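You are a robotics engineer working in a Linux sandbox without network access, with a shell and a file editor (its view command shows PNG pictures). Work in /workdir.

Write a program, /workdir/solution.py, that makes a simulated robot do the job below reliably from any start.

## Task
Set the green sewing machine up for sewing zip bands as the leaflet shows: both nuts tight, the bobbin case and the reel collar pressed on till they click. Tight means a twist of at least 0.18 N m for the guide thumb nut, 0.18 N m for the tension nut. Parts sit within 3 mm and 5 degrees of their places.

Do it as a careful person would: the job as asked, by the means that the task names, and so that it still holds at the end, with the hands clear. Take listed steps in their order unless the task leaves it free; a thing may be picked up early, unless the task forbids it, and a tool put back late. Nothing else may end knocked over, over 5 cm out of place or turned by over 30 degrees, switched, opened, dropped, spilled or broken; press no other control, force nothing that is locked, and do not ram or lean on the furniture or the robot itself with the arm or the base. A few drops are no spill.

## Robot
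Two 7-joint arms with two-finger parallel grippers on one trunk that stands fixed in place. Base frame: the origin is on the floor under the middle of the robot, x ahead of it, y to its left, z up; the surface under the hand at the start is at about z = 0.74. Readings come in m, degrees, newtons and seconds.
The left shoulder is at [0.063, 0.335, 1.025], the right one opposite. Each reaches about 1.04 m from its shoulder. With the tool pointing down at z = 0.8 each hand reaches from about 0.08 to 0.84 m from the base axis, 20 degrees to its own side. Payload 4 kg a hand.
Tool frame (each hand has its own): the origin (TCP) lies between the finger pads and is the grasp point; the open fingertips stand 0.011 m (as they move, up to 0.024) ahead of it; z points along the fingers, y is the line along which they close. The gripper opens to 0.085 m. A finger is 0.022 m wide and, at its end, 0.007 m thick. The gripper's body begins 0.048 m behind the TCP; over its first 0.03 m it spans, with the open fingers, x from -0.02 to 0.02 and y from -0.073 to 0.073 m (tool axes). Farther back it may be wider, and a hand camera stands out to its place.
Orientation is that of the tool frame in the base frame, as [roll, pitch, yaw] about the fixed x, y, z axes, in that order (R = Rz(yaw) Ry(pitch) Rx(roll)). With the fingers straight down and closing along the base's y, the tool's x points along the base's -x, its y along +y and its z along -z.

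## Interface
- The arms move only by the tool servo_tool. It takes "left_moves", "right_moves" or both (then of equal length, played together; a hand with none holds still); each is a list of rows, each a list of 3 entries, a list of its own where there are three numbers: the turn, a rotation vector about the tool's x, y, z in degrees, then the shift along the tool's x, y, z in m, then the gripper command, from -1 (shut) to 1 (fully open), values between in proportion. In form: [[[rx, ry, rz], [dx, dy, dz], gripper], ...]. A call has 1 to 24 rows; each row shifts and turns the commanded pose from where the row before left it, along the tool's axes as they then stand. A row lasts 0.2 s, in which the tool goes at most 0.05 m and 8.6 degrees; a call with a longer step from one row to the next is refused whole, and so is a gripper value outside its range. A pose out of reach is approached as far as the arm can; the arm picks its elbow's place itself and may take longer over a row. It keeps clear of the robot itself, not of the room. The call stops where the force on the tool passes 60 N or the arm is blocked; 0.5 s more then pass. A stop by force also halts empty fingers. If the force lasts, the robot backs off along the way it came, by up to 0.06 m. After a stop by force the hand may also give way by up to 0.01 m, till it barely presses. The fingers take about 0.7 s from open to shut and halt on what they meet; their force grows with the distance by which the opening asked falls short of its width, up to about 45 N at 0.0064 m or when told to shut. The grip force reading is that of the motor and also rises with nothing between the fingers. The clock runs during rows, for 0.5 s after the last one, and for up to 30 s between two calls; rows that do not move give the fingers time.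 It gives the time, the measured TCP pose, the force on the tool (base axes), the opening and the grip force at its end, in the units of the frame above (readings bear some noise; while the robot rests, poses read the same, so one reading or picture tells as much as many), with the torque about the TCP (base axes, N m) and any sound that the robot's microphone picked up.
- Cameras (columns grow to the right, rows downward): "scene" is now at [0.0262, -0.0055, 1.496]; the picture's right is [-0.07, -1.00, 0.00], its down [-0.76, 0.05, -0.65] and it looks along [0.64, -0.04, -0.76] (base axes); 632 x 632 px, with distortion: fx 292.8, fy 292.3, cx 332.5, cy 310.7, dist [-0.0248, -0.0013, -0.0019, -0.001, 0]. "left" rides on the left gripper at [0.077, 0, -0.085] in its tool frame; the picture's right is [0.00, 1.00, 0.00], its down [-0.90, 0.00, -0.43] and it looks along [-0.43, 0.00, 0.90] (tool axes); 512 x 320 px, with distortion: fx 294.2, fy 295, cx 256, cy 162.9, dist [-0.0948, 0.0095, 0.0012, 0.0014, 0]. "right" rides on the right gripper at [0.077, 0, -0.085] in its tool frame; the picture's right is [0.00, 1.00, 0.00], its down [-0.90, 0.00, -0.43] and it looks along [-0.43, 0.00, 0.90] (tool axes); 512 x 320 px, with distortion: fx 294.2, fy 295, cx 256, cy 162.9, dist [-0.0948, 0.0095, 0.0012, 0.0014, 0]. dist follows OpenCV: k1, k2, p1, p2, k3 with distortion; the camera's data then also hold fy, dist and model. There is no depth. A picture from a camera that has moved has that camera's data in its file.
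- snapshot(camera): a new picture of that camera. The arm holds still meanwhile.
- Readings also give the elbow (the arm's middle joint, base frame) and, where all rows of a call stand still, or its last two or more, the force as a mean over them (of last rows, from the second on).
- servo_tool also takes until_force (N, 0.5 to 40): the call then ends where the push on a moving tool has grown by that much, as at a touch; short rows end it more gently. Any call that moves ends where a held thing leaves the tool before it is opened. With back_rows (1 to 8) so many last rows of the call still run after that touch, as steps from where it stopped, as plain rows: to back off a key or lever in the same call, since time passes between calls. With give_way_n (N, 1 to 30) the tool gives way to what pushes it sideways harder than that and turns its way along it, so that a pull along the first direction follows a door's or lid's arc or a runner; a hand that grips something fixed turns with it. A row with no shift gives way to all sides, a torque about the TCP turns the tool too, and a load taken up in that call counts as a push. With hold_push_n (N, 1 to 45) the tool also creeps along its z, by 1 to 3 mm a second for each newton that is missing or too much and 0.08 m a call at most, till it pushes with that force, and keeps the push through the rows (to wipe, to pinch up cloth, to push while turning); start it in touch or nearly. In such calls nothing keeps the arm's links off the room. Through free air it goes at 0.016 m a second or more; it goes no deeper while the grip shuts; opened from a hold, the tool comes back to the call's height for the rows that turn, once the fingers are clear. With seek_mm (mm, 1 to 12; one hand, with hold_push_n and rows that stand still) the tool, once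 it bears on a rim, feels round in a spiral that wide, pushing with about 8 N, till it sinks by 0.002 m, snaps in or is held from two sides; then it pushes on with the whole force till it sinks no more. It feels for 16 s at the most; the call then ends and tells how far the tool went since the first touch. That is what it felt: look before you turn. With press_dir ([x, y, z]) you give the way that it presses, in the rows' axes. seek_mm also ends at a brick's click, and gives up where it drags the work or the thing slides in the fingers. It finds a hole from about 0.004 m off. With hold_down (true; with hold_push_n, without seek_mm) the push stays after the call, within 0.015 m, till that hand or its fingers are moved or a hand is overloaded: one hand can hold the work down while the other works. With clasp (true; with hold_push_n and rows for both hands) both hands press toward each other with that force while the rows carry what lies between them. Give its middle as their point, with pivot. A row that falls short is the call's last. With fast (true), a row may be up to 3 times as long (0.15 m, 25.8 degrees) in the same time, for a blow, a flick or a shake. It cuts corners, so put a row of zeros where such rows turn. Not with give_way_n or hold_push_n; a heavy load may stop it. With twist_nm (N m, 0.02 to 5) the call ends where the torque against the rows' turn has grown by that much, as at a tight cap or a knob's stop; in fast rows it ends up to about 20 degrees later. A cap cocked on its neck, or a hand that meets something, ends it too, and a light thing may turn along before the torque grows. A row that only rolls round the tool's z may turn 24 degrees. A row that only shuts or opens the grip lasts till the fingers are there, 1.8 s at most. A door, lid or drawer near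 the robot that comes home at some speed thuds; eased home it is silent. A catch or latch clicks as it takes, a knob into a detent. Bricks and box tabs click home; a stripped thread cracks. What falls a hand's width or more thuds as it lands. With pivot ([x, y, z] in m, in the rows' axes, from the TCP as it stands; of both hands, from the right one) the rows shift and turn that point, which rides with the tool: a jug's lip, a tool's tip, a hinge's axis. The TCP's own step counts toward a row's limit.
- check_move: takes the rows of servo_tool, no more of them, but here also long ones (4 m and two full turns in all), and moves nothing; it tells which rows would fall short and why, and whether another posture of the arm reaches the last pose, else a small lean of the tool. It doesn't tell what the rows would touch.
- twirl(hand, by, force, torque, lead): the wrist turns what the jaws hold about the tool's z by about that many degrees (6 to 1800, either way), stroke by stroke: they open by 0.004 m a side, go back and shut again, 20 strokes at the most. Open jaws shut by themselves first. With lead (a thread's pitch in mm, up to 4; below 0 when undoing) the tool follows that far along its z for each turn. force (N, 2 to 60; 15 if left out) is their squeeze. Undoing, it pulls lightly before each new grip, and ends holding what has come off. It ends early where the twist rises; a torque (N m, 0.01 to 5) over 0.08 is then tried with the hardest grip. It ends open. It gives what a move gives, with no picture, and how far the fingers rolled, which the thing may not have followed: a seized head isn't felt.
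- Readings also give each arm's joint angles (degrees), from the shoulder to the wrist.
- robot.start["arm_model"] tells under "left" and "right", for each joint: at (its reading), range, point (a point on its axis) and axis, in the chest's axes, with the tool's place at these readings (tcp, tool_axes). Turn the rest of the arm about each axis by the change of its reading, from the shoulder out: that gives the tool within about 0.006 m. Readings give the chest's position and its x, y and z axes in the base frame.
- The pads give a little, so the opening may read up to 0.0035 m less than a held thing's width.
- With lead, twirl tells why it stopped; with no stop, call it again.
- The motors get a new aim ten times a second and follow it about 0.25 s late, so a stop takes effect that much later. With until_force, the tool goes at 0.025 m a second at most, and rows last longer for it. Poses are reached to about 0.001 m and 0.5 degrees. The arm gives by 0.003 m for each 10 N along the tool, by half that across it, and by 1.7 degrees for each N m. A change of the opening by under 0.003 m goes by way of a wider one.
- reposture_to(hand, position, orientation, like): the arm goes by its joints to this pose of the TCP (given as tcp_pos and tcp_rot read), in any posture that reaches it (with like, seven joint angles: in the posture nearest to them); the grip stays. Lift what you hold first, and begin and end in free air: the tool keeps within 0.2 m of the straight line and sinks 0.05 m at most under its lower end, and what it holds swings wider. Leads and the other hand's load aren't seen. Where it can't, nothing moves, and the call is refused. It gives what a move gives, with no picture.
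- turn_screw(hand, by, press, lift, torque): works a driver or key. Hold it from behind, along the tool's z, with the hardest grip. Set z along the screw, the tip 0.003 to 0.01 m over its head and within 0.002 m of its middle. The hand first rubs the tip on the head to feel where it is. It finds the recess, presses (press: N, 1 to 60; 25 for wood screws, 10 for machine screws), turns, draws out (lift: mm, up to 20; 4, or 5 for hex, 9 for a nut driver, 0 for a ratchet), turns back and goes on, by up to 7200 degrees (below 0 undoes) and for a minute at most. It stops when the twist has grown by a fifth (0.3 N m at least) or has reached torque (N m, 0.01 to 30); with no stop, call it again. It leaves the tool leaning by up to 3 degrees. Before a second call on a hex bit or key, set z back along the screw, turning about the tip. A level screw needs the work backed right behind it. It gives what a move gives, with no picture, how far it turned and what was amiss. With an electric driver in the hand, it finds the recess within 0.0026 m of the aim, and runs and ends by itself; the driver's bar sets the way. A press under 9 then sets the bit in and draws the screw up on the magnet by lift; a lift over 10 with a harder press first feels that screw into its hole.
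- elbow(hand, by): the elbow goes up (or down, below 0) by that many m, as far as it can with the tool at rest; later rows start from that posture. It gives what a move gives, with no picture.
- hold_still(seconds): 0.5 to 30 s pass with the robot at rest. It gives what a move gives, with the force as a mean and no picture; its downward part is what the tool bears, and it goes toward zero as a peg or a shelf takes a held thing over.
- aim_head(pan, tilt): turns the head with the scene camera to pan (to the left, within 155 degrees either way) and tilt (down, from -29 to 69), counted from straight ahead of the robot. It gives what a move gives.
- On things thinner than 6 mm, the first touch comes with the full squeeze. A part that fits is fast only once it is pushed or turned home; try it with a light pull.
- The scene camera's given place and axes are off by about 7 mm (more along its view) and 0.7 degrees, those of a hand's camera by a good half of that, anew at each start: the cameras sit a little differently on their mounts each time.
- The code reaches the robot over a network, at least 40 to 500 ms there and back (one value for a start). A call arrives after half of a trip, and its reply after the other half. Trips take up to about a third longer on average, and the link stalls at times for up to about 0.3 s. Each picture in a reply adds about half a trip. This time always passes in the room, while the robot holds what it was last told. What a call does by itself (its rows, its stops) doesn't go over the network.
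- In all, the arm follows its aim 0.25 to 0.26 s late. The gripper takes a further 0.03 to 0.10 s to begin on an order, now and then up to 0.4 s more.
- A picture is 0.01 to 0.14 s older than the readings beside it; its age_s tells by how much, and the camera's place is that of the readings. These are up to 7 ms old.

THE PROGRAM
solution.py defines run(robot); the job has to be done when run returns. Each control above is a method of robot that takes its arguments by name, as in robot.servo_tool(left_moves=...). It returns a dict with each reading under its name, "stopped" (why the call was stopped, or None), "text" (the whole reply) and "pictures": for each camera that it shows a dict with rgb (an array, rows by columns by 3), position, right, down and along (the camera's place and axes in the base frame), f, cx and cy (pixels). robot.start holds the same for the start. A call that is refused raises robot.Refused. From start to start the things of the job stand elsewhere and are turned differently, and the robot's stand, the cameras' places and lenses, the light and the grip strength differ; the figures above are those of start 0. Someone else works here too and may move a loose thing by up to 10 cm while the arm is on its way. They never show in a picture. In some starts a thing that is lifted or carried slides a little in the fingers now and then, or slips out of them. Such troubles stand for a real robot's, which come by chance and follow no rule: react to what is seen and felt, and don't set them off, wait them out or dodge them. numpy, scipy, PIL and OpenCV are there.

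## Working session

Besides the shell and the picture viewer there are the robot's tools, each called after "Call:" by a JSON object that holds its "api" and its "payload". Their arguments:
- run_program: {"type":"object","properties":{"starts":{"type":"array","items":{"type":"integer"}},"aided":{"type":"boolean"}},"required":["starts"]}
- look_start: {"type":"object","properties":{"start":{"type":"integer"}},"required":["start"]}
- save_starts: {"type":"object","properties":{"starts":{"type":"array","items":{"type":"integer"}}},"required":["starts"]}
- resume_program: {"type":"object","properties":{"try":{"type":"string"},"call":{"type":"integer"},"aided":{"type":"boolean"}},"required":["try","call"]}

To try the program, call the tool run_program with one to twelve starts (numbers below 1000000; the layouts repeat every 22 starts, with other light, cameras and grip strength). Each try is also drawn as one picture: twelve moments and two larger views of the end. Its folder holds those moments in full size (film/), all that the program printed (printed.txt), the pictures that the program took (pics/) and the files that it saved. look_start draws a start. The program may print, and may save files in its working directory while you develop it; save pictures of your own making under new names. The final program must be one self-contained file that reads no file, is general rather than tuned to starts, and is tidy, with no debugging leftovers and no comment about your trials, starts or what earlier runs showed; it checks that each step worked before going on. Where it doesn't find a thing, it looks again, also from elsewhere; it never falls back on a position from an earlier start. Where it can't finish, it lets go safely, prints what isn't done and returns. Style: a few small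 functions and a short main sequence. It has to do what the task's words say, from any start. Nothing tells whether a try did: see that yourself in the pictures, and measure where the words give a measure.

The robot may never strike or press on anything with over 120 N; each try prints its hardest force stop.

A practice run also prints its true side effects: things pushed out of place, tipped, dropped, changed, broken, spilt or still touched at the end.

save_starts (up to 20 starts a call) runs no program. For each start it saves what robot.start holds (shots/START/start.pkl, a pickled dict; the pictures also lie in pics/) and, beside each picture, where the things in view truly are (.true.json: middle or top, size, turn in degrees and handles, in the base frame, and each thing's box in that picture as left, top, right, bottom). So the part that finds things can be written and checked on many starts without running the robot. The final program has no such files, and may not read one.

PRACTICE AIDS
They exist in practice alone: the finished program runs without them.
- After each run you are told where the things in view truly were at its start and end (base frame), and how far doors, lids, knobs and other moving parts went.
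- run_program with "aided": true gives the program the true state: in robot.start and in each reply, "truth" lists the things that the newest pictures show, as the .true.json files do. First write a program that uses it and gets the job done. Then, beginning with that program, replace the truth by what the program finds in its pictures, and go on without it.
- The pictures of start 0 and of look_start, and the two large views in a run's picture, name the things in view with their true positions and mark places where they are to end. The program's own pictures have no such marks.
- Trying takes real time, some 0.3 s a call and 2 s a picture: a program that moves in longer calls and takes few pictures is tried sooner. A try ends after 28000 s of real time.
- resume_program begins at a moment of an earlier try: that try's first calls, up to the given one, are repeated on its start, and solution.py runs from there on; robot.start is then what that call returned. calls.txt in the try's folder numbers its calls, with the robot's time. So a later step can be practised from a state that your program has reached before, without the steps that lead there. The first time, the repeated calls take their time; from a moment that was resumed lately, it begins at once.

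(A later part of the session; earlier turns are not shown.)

View /workdir/v/all0.png

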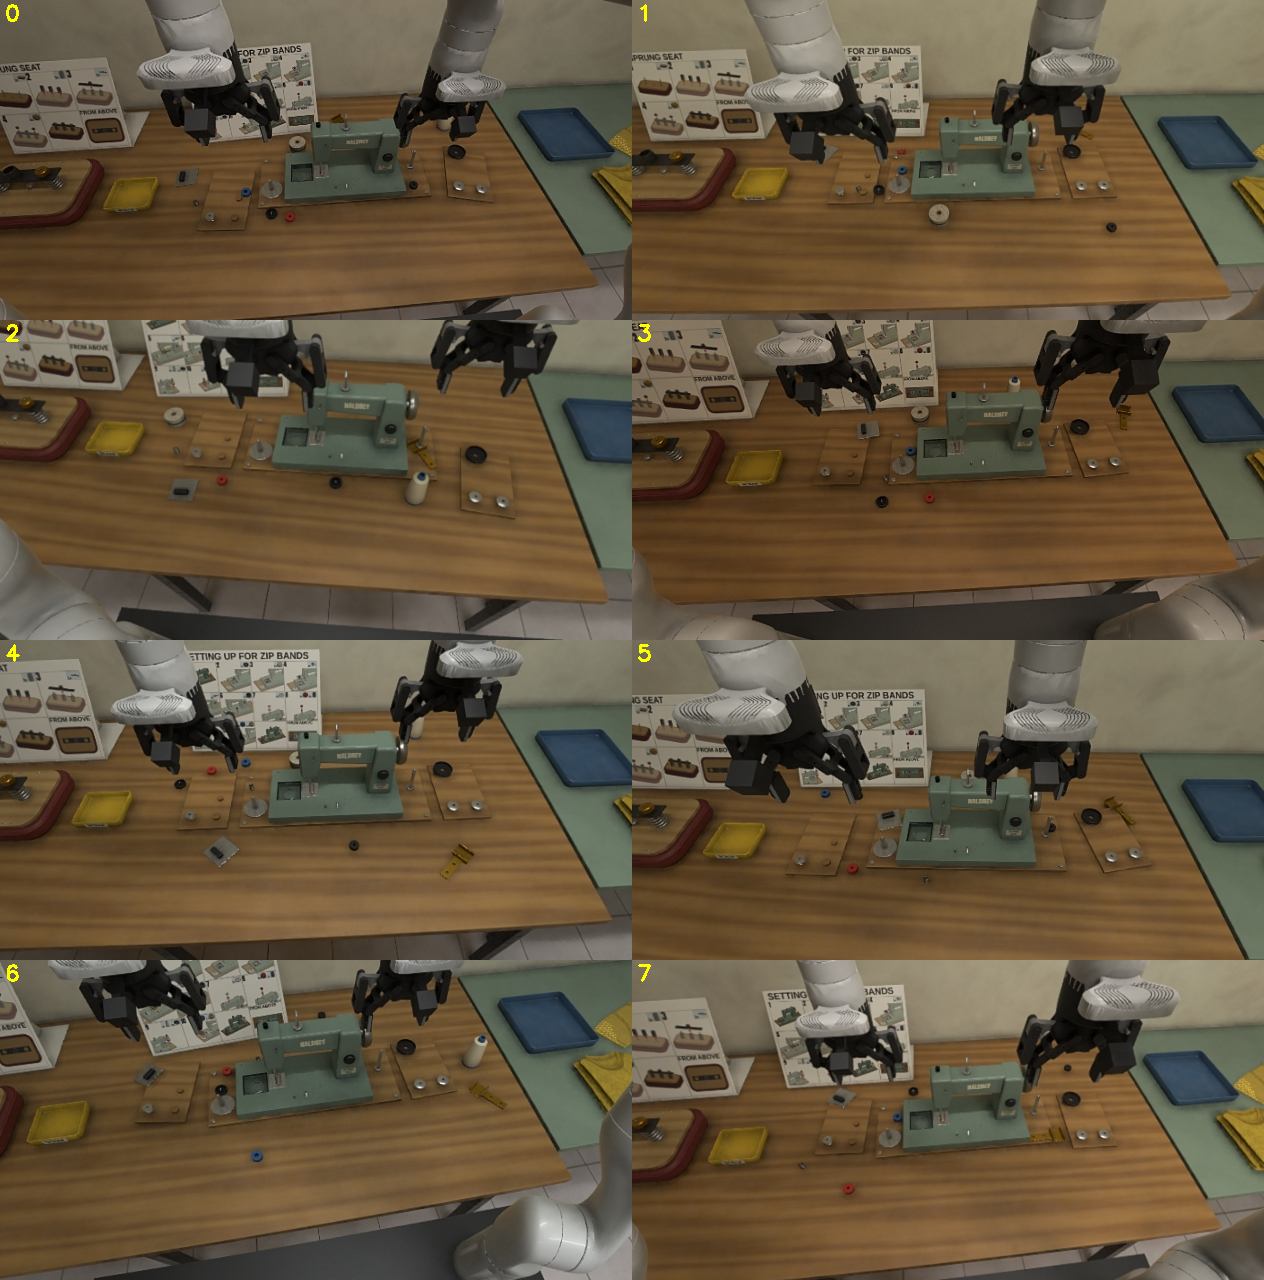

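View /workdir/v/all1.png

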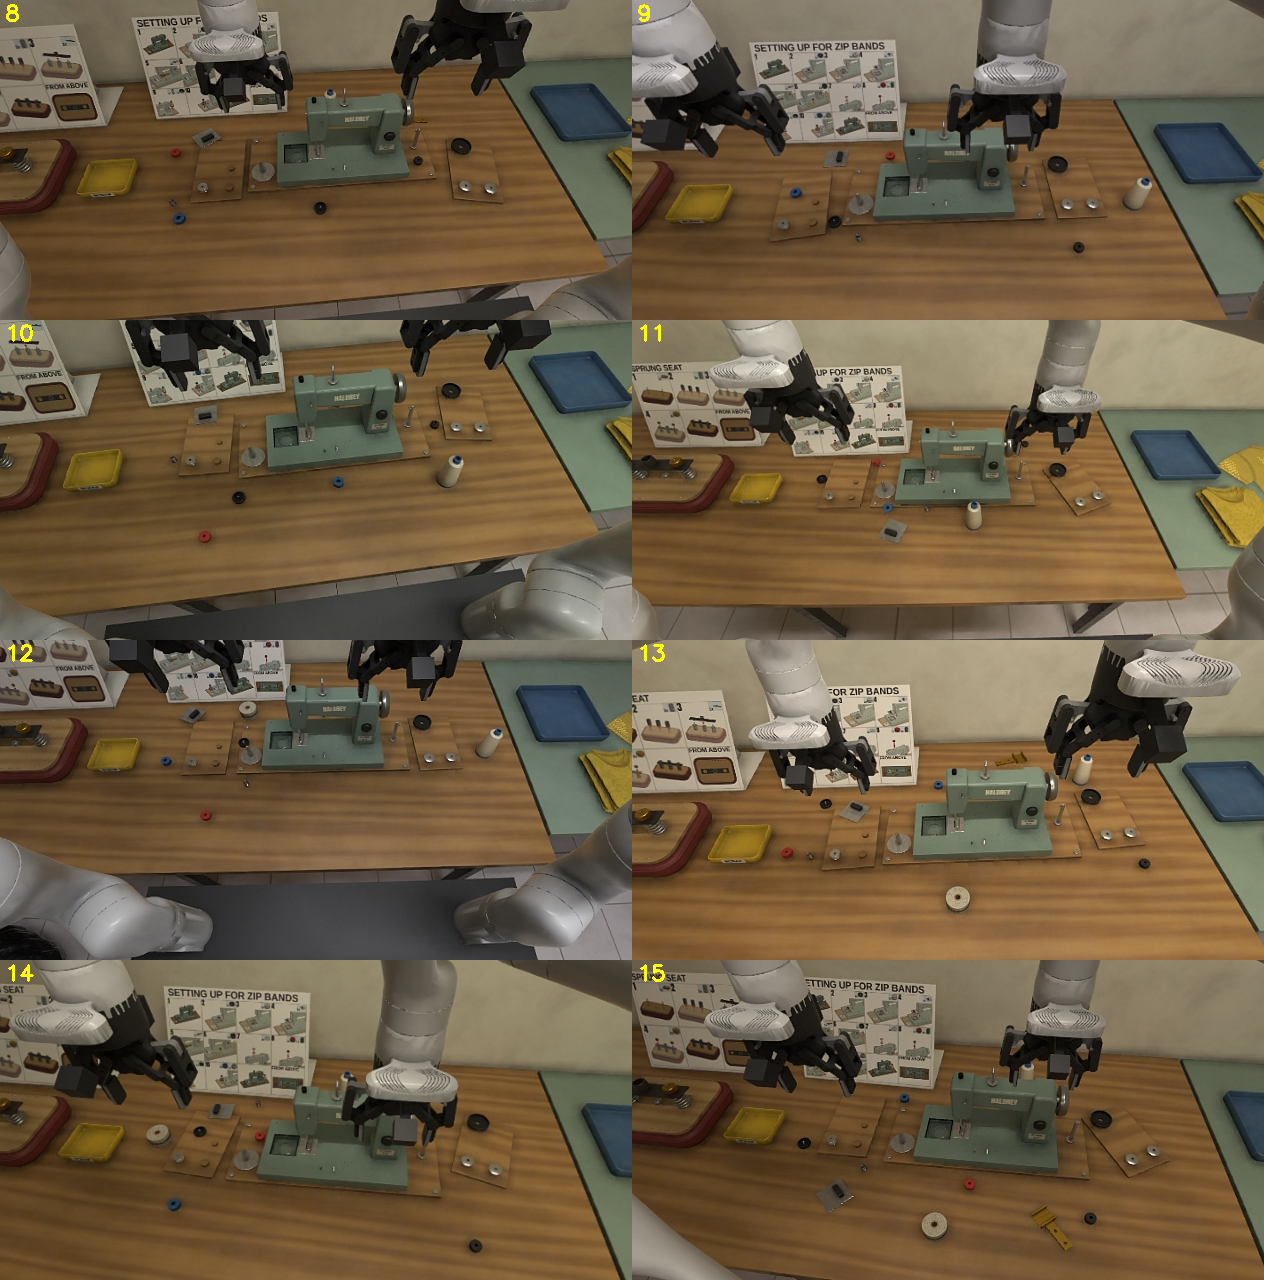

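View /workdir/v/all2.png

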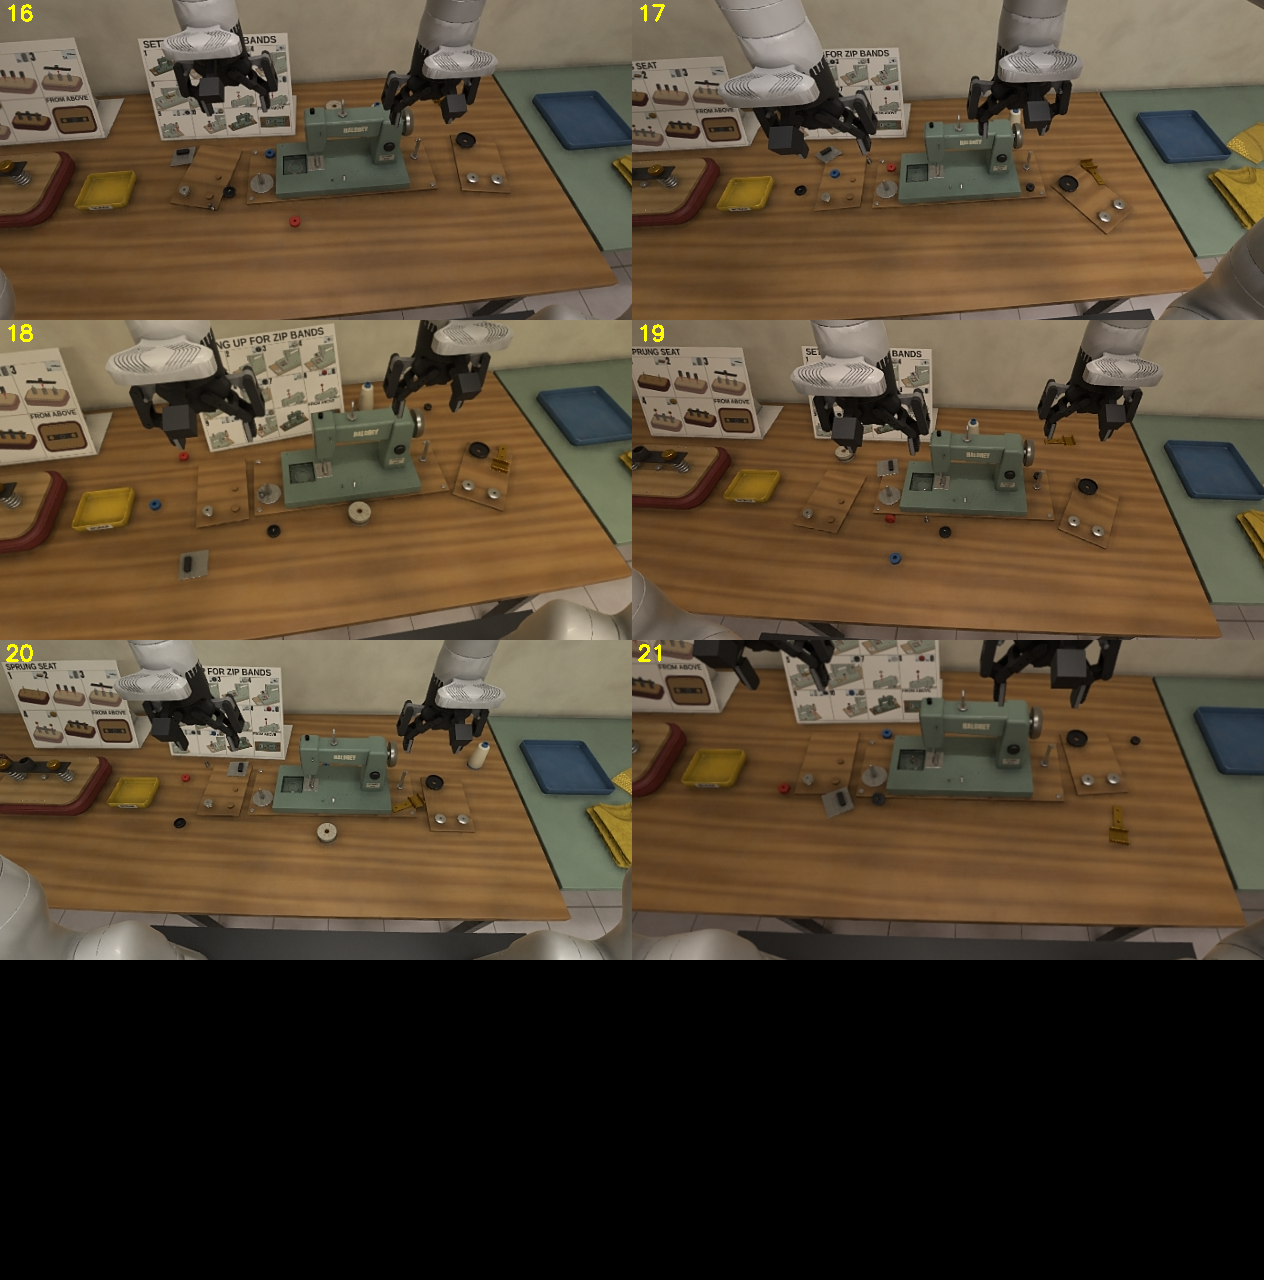

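```bash
cd /workdir; mkdir -p dev; cat > dev/base0.py <<'E'
import numpy as np, cv2, pickle
from scipy.spatial.transform import Rotation as Rot

class Arm:
    def __init__(s, robot, side):
        s.r, s.side = robot, side
        s.take(robot.start); s.p, s.R = s.pos.copy(), s.rot.copy(); s.g = 1.0
    def take(s, rep):
        s.rep = rep
        s.pos = np.array(rep[s.side+'_tcp_pos']); s.rot = Rot.from_euler('xyz', rep[s.side+'_tcp_rot'], degrees=True).as_matrix()
        return rep
    def rows(s, p, R, step=0.045, turn=8.0, g=None):
        g = s.g if g is None else g
        rv = Rot.from_matrix(s.rot.T@R).as_rotvec()
        n = max(1, int(np.ceil(max(np.linalg.norm(p-s.pos)/step, np.degrees(np.linalg.norm(rv))/turn))))
        out=[]
        for i in range(n):
            Ri = s.rot@Rot.from_rotvec(rv*i/n).as_matrix()
            out.append([np.degrees(rv/n).tolist(), (Ri.T@(p-s.pos)/n).tolist(), g])
        return out
    def go(s, p, R, **k):
        p=np.array(p,float)
        rows = s.rows(p,R)
        for i in range(0,len(rows),24):
            rep=s.take(s.r.servo_tool(**{s.side+'_moves':rows[i:i+24]}, **k))
        print(s.side,'go',p.round(4),'err',((s.pos-p)*1000).round(1), np.degrees(Rot.from_matrix(R.T@s.rot).as_rotvec()).round(2), rep['stopped'], rep['clock'], list(rep['pictures']), rep[s.side+'_joint angles'])
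        return rep
def down(yaw, pitch=0):
    return Rot.from_euler('z',yaw,degrees=True).as_matrix()@Rot.from_euler('y',-pitch,degrees=True).as_matrix()@np.diag([-1.,1,-1])
CAM=np.array([0.077,0,-0.085]); AL=np.array([-0.43,0,0.90]);AL/=np.linalg.norm(AL)
def view(arm, target, dist, yaw, pitch):
    R=down(yaw,pitch)
    p=np.array(target)-R@(CAM+AL*dist)
    return arm.go(p,R)
E
cat dev/base0.py > solution.py; cat >> solution.py <<'E'
def run(robot):
    L,Rr=Arm(robot,'left'),Arm(robot,'right')
    r=view(L,[0.88,0.24,0.88],0.40,0,35); print(r['text'])
    r=robot.snapshot(camera='left'); print(r['text'])
    r=view(L,[0.88,0.24,0.88],0.30,0,35)
    r=robot.snapshot(camera='left')
    r=view(Rr,[0.6,-0.1,0.80],0.35,0,0)
    r=robot.snapshot(camera='right')
    r=robot.snapshot(camera='scene')
E
```

```text
(no output)
```

Call:
{"api": "run_program", "payload": {"starts": [0], "aided": true}}

```text
start 0: the program ran to its end; ended at 7 s after 7 calls; force stops 0; side effects: none; picture: runs/003_start0/film.png
truly, at the start (base frame, m): large bobbin middle [0.466, 0.312, 0.761], turned -93.0 degrees; bay cover plate middle [0.629, 0.423, 0.747], turned -84.0 degrees; zip guide middle [0.826, -0.108, 0.747], turned -148.0 degrees; tension disc middle [0.512, -0.429, 0.759], turned -104.0 degrees; tension disc middle [0.496, -0.495, 0.759], turned -104.0 degrees; tension spring middle [0.524, 0.368, 0.749], turned 91.0 degrees; cone dish middle [0.647, -0.468, 0.761], turned -104.0 degrees; small thread cone middle [0.791, -0.473, 0.791], turned 84.0 degrees; zip reel middle [0.73, 0.063, 0.755], turned -177.0 degrees; bobbin case middle [0.472, 0.14, 0.746], turned -14.0 degrees; guide thumb nut middle [0.527, -0.29, 0.758], turned 103.0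 degrees; tension nut middle [0.453, 0.086, 0.748], turned 75.0 degrees; reel collar middle [0.546, 0.22, 0.754], turned -20.0 degrees
truly, at the end (base frame, m): large bobbin middle [0.466, 0.312, 0.761], turned -93.0 degrees; bay cover plate middle [0.629, 0.423, 0.747], turned -84.0 degrees; zip guide middle [0.826, -0.108, 0.747], turned -148.0 degrees; tension disc middle [0.512, -0.429, 0.759], turned -104.0 degrees; tension disc middle [0.496, -0.495, 0.759], turned -104.0 degrees; tension spring middle [0.524, 0.368, 0.749], turned 91.0 degrees; cone dish middle [0.647, -0.468, 0.761], turned -104.0 degrees; small thread cone middle [0.791, -0.473, 0.791], turned 84.0 degrees; zip reel middle [0.73, 0.063, 0.755], turned -177.0 degrees; bobbin case middle [0.472, 0.14, 0.746], turned -14.0 degrees; guide thumb nut middle [0.527, -0.29, 0.758], turned 103.0 degrees; tension nut middle [0.453, 0.086, 0.748], turned 75.0 degrees; reel collar middle [0.546, 0.22, 0.754], turned -20.0 degrees; leaflet middle [0.885, 0.202, 0.873], turned -86.0 degrees; parts block middle [0.534, 0.275, 0.748], turned -93.0 degrees; scrap tray middle [0.567, 0.57, 0.752], turned -90.0 degrees
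left go [0.6436 0.24   1.0513] err [-2.3 -1.4 -2.9] [0.16 0.2  0.08] None 2.4 [] [14.7, 17.3, 3.1, 95.8, 10.6, 33.2, 160.9]
clock: 2.4
left_tcp_pos: [0.6413, 0.2386, 1.0484]
left_tcp_rot: [-179.9, 34.8, 179.9]
left_force: [0.8, -0.7, 0.4]
left_ft_torque: [-0.02, 0.01, 0.0]
left_opening: 0.0851
left_gripper_force: 0.0
left_joint angles: [14.7, 17.3, 3.1, 95.8, 10.6, 33.2, 160.9]
left_elbow: [0.1852, 0.3036, 1.4264]
right_tcp_pos: [0.4044, -0.219, 1.1056]
right_tcp_rot: [179.9, 0.1, 180.0]
right_force: [0.0, 0.2, 0.9]
right_ft_torque: [0.01, 0.01, -0.01]
right_opening: 0.0853
right_gripper_force: 0.1
right_joint angles: [-36.6, 18.8, -74.1, 87.0, 18.1, 87.7, 142.6]
right_elbow: [0.1574, -0.4154, 1.423]
left joints allow a turn about the tool's z of: [50.0, -360.0]
chest position: [-0.0001, -0.0001, 1.0249]
chest axes: [[1.0, 0.0, 0.0], [0.0, 1.0, 0.0], [0.0, 0.0, 1.0]]
head pan, tilt: [-3.8, 49.8]
taken
left go [0.7306 0.24   1.0021] err [ 1.8 -0.3  0.5] [ 0.1 -0.  -0. ] None 3.7 [] [9.8, 31.0, -0.5, 83.3, 11.5, 31.6, 161.9]
right go [ 0.5261 -0.1     1.0308] err [-1.8 -0.8  1. ] [-0.  -0.1  0. ] None 6.3 [] [-1.9, 40.5, -58.5, 68.4, 33.7, 87.9, 129.4]
```

```bash
cd /workdir; ls -R runs/003_start0; cat runs/003_start0/calls.txt; python3 -c "
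import cv2,glob
fs=sorted(glob.glob('runs/003_start0/pics/*left.png'))
print(fs)
cv2.imwrite('v/a.png',np.vstack([cv2.resize(cv2.imread(f),None,fx=2.5,fy=2.5,interpolation=cv2.INTER_CUBIC) for f in fs[-2:]])) if (np:=__import__('numpy')) else 0"
```

```text
runs/003_start0:
calls.txt
film
film.png
pics
printed.txt
solution.py

runs/003_start0/film:
00_0s.png
01_0s.png
02_6s.png
03_6s.png
04_6s.png
05_6s.png
06_7s.png
07_7s.png
08_7s.png
09_7s.png
10_7s.png
11_7s.png

runs/003_start0/pics:
000_left.json
000_left.png
000_right.json
000_right.png
000_scene.json
000_scene.png
002_left.json
002_left.png
004_left.json
004_left.png
007_right.json
007_right.png
008_scene.json
008_scene.png
1 2.4 s servo_tool
2 2.5 s snapshot
3 3.7 s servo_tool
4 3.9 s snapshot
5 6.3 s servo_tool
6 6.4 s snapshot
7 6.5 s snapshot
['runs/003_start0/pics/000_left.png', 'runs/003_start0/pics/002_left.png', 'runs/003_start0/pics/004_left.png']
```

View /workdir/runs/003_start0/film.png

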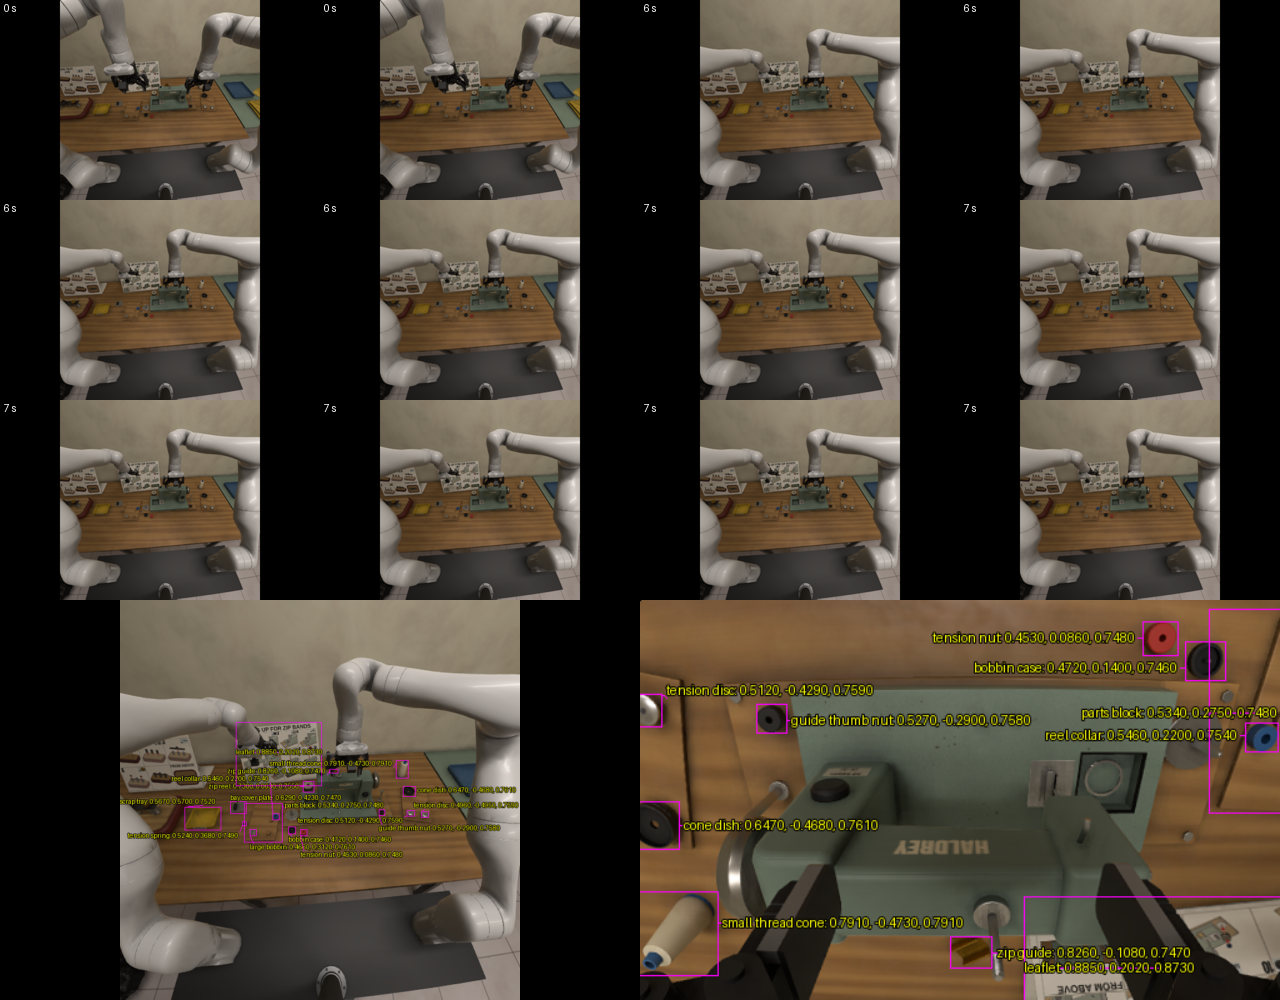

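View /workdir/v/a.png

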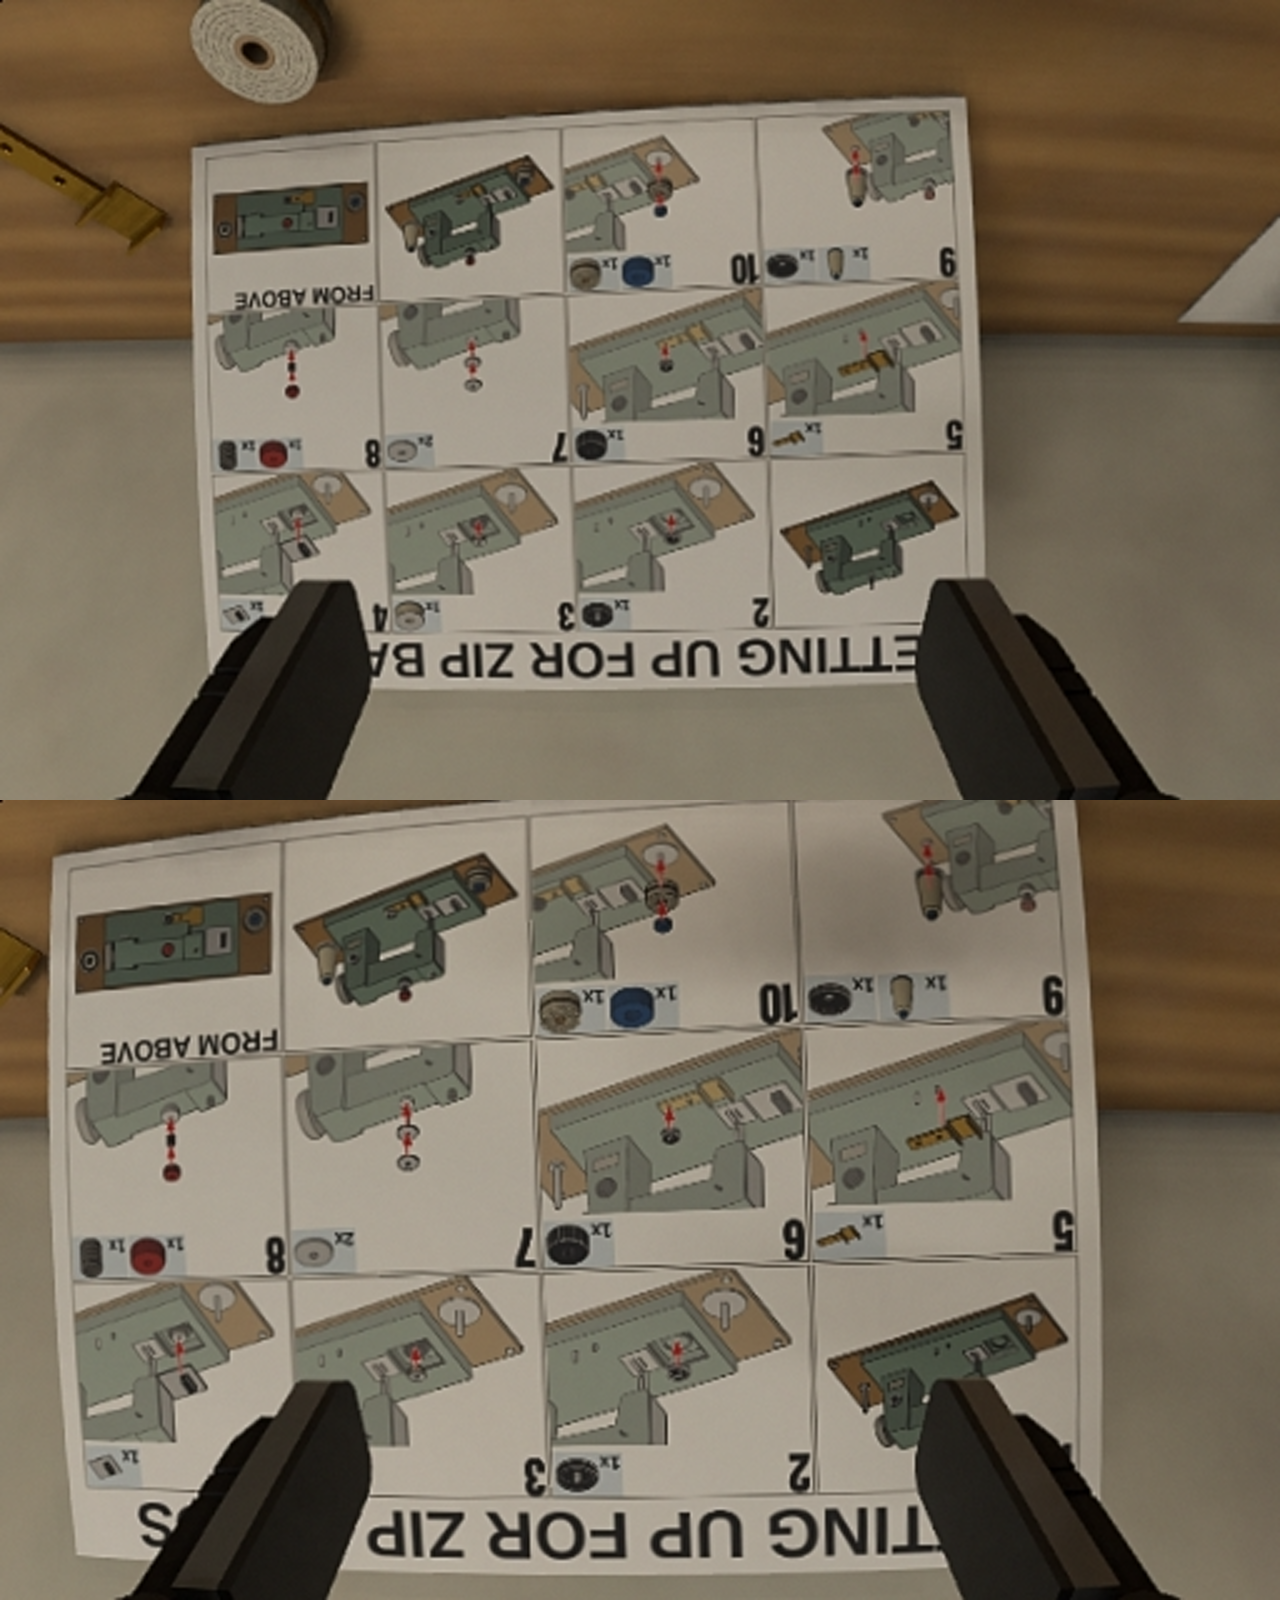

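```bash
cd /workdir; cat dev/base0.py > solution.py; cat >> solution.py <<'E'
def run(robot):
    L,Rr=Arm(robot,'left'),Arm(robot,'right')
    r=view(L,[0.88,0.24,0.88],0.40,0,35)
    r=robot.snapshot(camera='left'); print(r['truth'])
    c=np.array([0.885,0.202,0.873]); Rz=Rot.from_euler('z',4,degrees=True).as_matrix()
    t=np.radians(25)
    up=Rz@np.array([np.sin(t),0,np.cos(t)]); le=Rz@np.array([0,1,0])
    for v in (0.1,0.02,-0.06):
        for u in ((0.09,-0.09) if v!=0.02 else (-0.09,0.09)):
            view(L,c+up*v+le*u,0.19,4,30)
            robot.snapshot(camera='left')
    view(L,[0.88,0.24,0.88],0.40,0,35)
E
```

```text
(no output)
```

Call:
{"api": "run_program", "payload": {"starts": [0], "aided": true}}

```text
start 0: the program ran to its end; ended at 19 s after 15 calls; force stops 0; side effects: none; picture: runs/004_start0/film.png
truly, at the start (base frame, m): large bobbin middle [0.466, 0.312, 0.761], turned -93.0 degrees; bay cover plate middle [0.629, 0.423, 0.747], turned -84.0 degrees; zip guide middle [0.826, -0.108, 0.747], turned -148.0 degrees; tension disc middle [0.512, -0.429, 0.759], turned -104.0 degrees; tension disc middle [0.496, -0.495, 0.759], turned -104.0 degrees; tension spring middle [0.524, 0.368, 0.749], turned 91.0 degrees; cone dish middle [0.647, -0.468, 0.761], turned -104.0 degrees; small thread cone middle [0.791, -0.473, 0.791], turned 84.0 degrees; zip reel middle [0.73, 0.063, 0.755], turned -177.0 degrees; bobbin case middle [0.472, 0.14, 0.746], turned -14.0 degrees; guide thumb nut middle [0.527, -0.29, 0.758], turned 103.0 degrees; tension nut middle [0.453, 0.086, 0.748], turned 75.0 degrees; reel collar middle [0.546, 0.22, 0.754], turned -20.0 degrees
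truly, at the end (base frame, m): large bobbin middle [0.466, 0.312, 0.761], turned -93.0 degrees; bay cover plate middle [0.629, 0.423, 0.747], turned -84.0 degrees; zip guide middle [0.826, -0.108, 0.747], turned -148.0 degrees; tension disc middle [0.512, -0.429, 0.759], turned -104.0 degrees; tension disc middle [0.496, -0.495, 0.759], turned -104.0 degrees; tension spring middle [0.524, 0.368, 0.749], turned 91.0 degrees; cone dish middle [0.647, -0.468, 0.761], turned -104.0 degrees; small thread cone middle [0.791, -0.473, 0.791], turned 84.0 degrees; zip reel middle [0.73, 0.063, 0.755], turned -177.0 degrees; bobbin case middle [0.472, 0.14, 0.746], turned -14.0 degrees; guide thumb nut middle [0.527, -0.29, 0.758], turned 103.0 degrees; tension nut middle [0.453, 0.086, 0.748], turned 75.0 degrees; reel collar middle [0.546, 0.22, 0.754], turned -20.0 degrees; parts block middle [0.534, 0.275, 0.748], turned -93.0 degrees; leaflet middle [0.885, 0.202, 0.873], turned -86.0 degrees
0, 'tilt': 0, 'foot_top_z': [0.756, 0.763]}, {'name': 'tension disc', 'centre': [0.496, -0.495, 0.759], 'size': [0.032, 0.032, 0.007], 'yaw': -104.0, 'tilt': 0, 'foot_top_z': [0.756, 0.763]}, {'name': 'tension spring', 'centre': [0.524, 0.368, 0.749], 'size': [0.014, 0.014, 0.018], 'yaw': 91.0, 'tilt': 0, 'foot_top_z': [0.74, 0.758]}, {'name': 'cone dish', 'centre': [0.647, -0.468, 0.761], 'size': [0.058, 0.058, 0.011], 'yaw': -104.0, 'tilt': 0, 'foot_top_z': [0.756, 0.767]}, {'name': 'small thread cone', 'centre': [0.791, -0.473, 0.791], 'size': [0.052, 0.052, 0.102], 'yaw': 84.0, 'tilt': 0, 'foot_top_z': [0.74, 0.842]}, {'name': 'zip reel', 'centre': [0.73, 0.063, 0.755], 'size': [0.056, 0.056, 0.03], 'yaw': -177.0, 'tilt': 0, 'foot_top_z': [0.74, 0.77]}, {'name': 'bobbin case', 'centre':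 [0.472, 0.14, 0.746], 'size': [0.034, 0.034, 0.013], 'yaw': -14.0, 'tilt': 0, 'foot_top_z': [0.74, 0.753]}, {'name': 'guide thumb nut', 'centre': [0.527, -0.29, 0.758], 'size': [0.026, 0.026, 0.016], 'yaw': 103.0, 'tilt': 0, 'foot_top_z': [0.75, 0.766]}, {'name': 'tension nut', 'centre': [0.453, 0.086, 0.748], 'size': [0.028, 0.028, 0.016], 'yaw': 75.0, 'tilt': 0, 'foot_top_z': [0.74, 0.756]}, {'name': 'reel collar', 'centre': [0.546, 0.22, 0.754], 'size': [0.028, 0.028, 0.013], 'yaw': -20.0, 'tilt': 0, 'foot_top_z': [0.748, 0.761]}, {'name': 'parts block', 'centre': [0.534, 0.275, 0.748], 'size': [0.135, 0.21, 0.016], 'yaw': -93.0, 'tilt': 0, 'foot_top_z': [0.74, 0.756]}, {'name': 'leaflet', 'centre': [0.885, 0.202, 0.873], 'size': [0.42, 0.193, 0.265], 'yaw': -86.0, 'tilt': 0, 'foot_top_z': [0.74, 1.005]}]
left go [0.8735 0.2914 1.036 ] err [ 0.6 -1.4  5.9] [-0.25 -0.4  -0.26] None 4.6 [] [4.1, 56.3, -1.5, 24.5, 6.2, 69.2, 170.4]
left go [0.8861 0.1119 1.036 ] err [-6.3 83.1  2.2] [-0.05 -0.4   0.09] None 7.2 [] [12.4, 66.5, 3.3, 2.4, 5.0, 81.8, 164.8]
left go [0.8524 0.1095 0.9635] err [ 3.8 -1.6  1.3] [ 0.1 -0.2  0. ] None 9.0 [] [20.9, 60.7, 4.7, 28.9, 8.3, 62.8, 154.5]
left go [0.8398 0.2891 0.9635] err [-0.1 -1.1 -3.7] [-0.1  0.3  0. ] None 11.5 [] [4.8, 49.9, 0.2, 52.4, 5.7, 48.5, 168.6]
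left go [0.8061 0.2867 0.891 ] err [-1.5  0.3 -0.4] [-0.  -0.2 -0. ] None 13.4 [] [3.0, 48.4, -4.2, 69.5, 14.1, 33.0, 161.1]
left go [0.8186 0.1071 0.891 ] err [-1.5  2.1  4.3] [ 0.05 -0.1  -0.09] None 15.9 [] [20.9, 55.6, 0.1, 52.8, 17.2, 45.1, 145.7]
left go [0.6436 0.24   1.0513] err [ 0.2 -1.5  0. ] [ 0.14  0.4  -0.08] None 18.6 [] [8.9, 17.7, -4.7, 94.7, 15.2, 34.5, 157.1]
```

```bash
cd /workdir; cat > dev/mont.py <<'E'
import sys,cv2,numpy as np,glob
def mont(fs,out='v/a.png',cols=2,sc=1.5,rot=True,crop=None):
    ims=[]
    for f in fs:
        im=cv2.imread(f)
        if crop: im=im[crop[1]:crop[3],crop[0]:crop[2]]
        if rot and 'scene' not in f: im=im[::-1,::-1]
        im=cv2.resize(im,None,fx=sc,fy=sc,interpolation=cv2.INTER_CUBIC)
        cv2.putText(im,f.split('/')[-1][:-4],(4,16),0,0.5,(0,255,255),1)
        ims.append(im)
    h=max(i.shape[0] for i in ims);w=max(i.shape[1] for i in ims)
    ims=[cv2.copyMakeBorder(i,0,h-i.shape[0],0,w-i.shape[1],0) for i in ims]
    while len(ims)%cols: ims.append(ims[0]*0)
    cv2.imwrite(out,np.vstack([np.hstack(ims[i:i+cols]) for i in range(0,len(ims),cols)]))
E
python3 -c "
from dev.mont import *
fs=sorted(glob.glob('runs/004_start0/pics/*left.png'))[2:]
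mont(fs,sc=1.9)"
```

```text
(no output)
```

View /workdir/v/a.png

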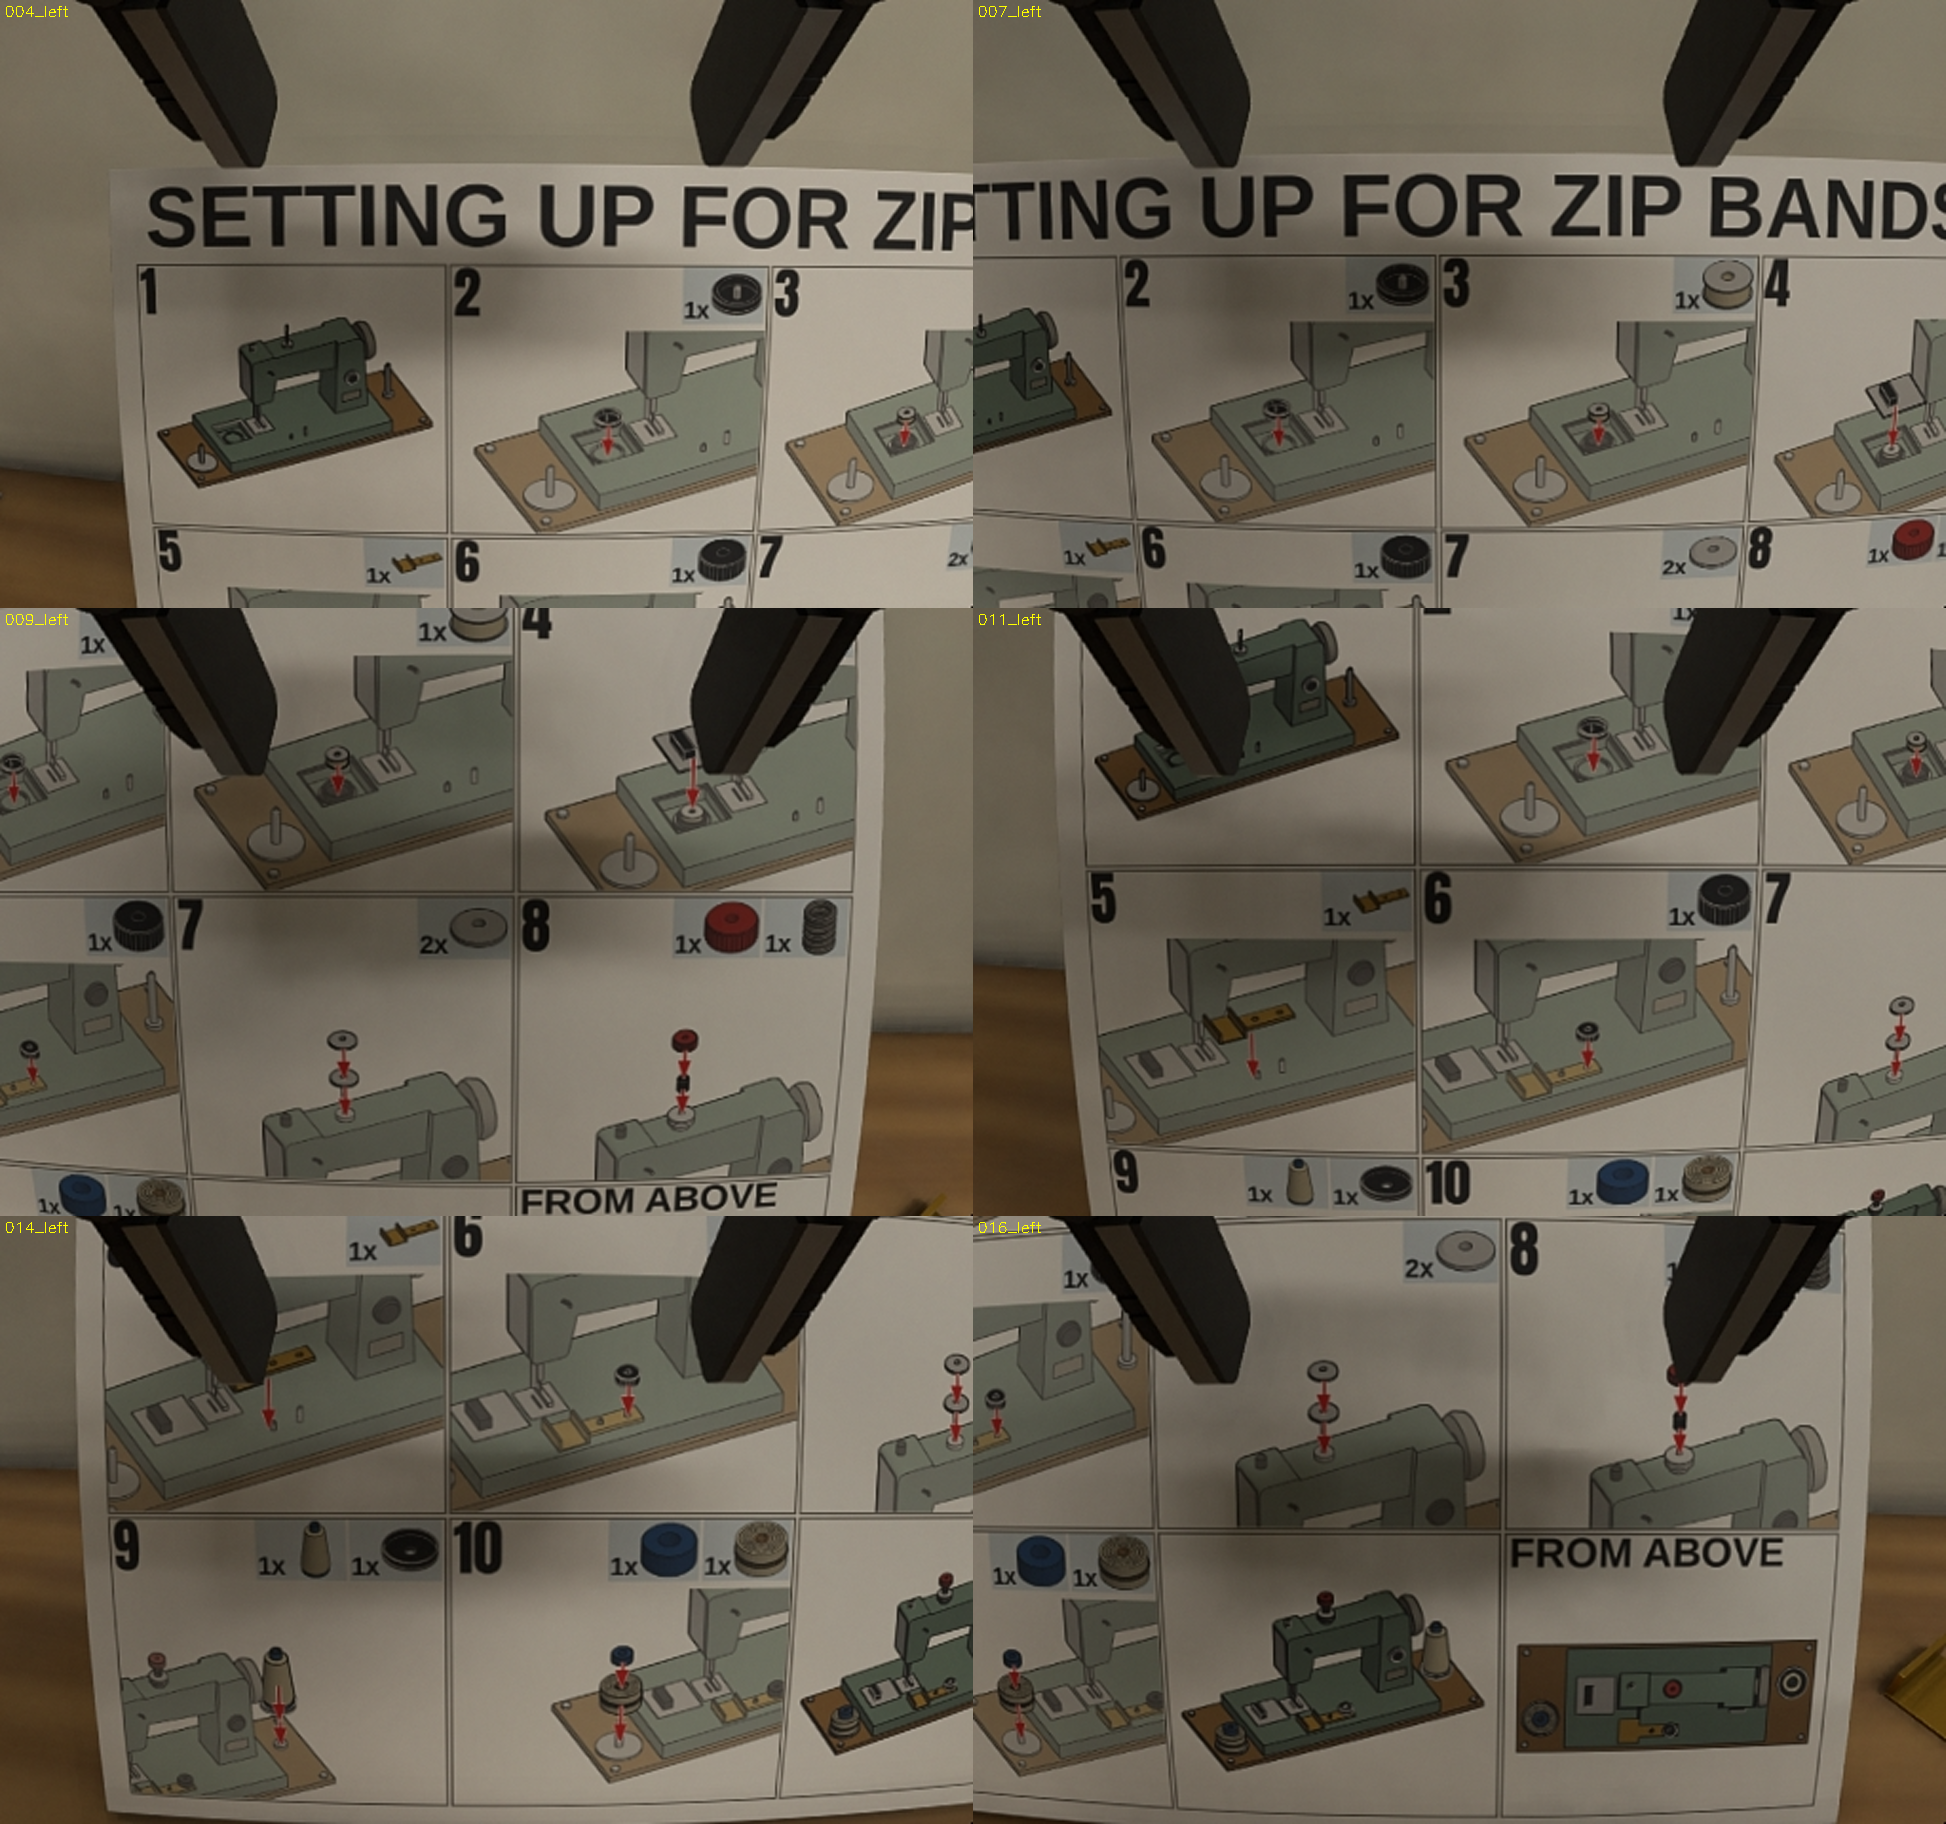

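```bash
cd /workdir; cat dev/base0.py > solution.py; cat >> solution.py <<'E'
def run(robot):
    L,Rr=Arm(robot,'left'),Arm(robot,'right')
    def shot(a,t,d,yaw,pitch):
        view(a,t,d,yaw,pitch); r=robot.snapshot(camera=a.side)
        pickle.dump((r['pictures'],a.pos,a.rot),open(f'shot{len(n):02d}.pkl','wb')); n.append(1)
    n=[]
    Rr.go([0.35,-0.35,1.1],down(0))
    shot(L,[0.56,0.05,0.78],0.40,0,0)
    shot(L,[0.54,0.0,0.78],0.30,0,10)
    shot(L,[0.54,0.07,0.78],0.22,0,0)
    shot(L,[0.51,-0.07,0.78],0.20,0,10)
    shot(L,[0.466,0.10,0.75],0.19,0,0)
    shot(L,[0.50,0.2,0.75],0.19,0,0)
    shot(L,[0.49,0.33,0.75],0.18,0,10)
    shot(L,[0.63,0.42,0.75],0.18,0,0)
    shot(L,[0.60,0.2,0.80],0.3,-60,0)
    shot(L,[0.57,0.07,0.79],0.2,-90,0)
    shot(L,[0.57,0.0,0.85],0.35,-90,20)
    shot(L,[0.73,0.063,0.76],0.22,-60,-10)
    L.go([0.5,0.3,1.1],down(0))
    shot(Rr,[0.56,-0.15,0.80],0.40,0,0)
    shot(Rr,[0.58,-0.08,0.95],0.2,0,20)
    shot(Rr,[0.56,-0.29,0.80],0.25,0,10)
    shot(Rr,[0.505,-0.46,0.76],0.17,0,10)
    shot(Rr,[0.647,-0.468,0.76],0.18,0,0)
    shot(Rr,[0.79,-0.473,0.79],0.22,0,15)
    Rr.go([0.6,-0.3,1.1],down(0))
    shot(Rr,[0.58,-0.2,0.85],0.35,90,20)
    shot(Rr,[0.826,-0.108,0.75],0.4,45,0)
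E
```

```text
(no output)
```

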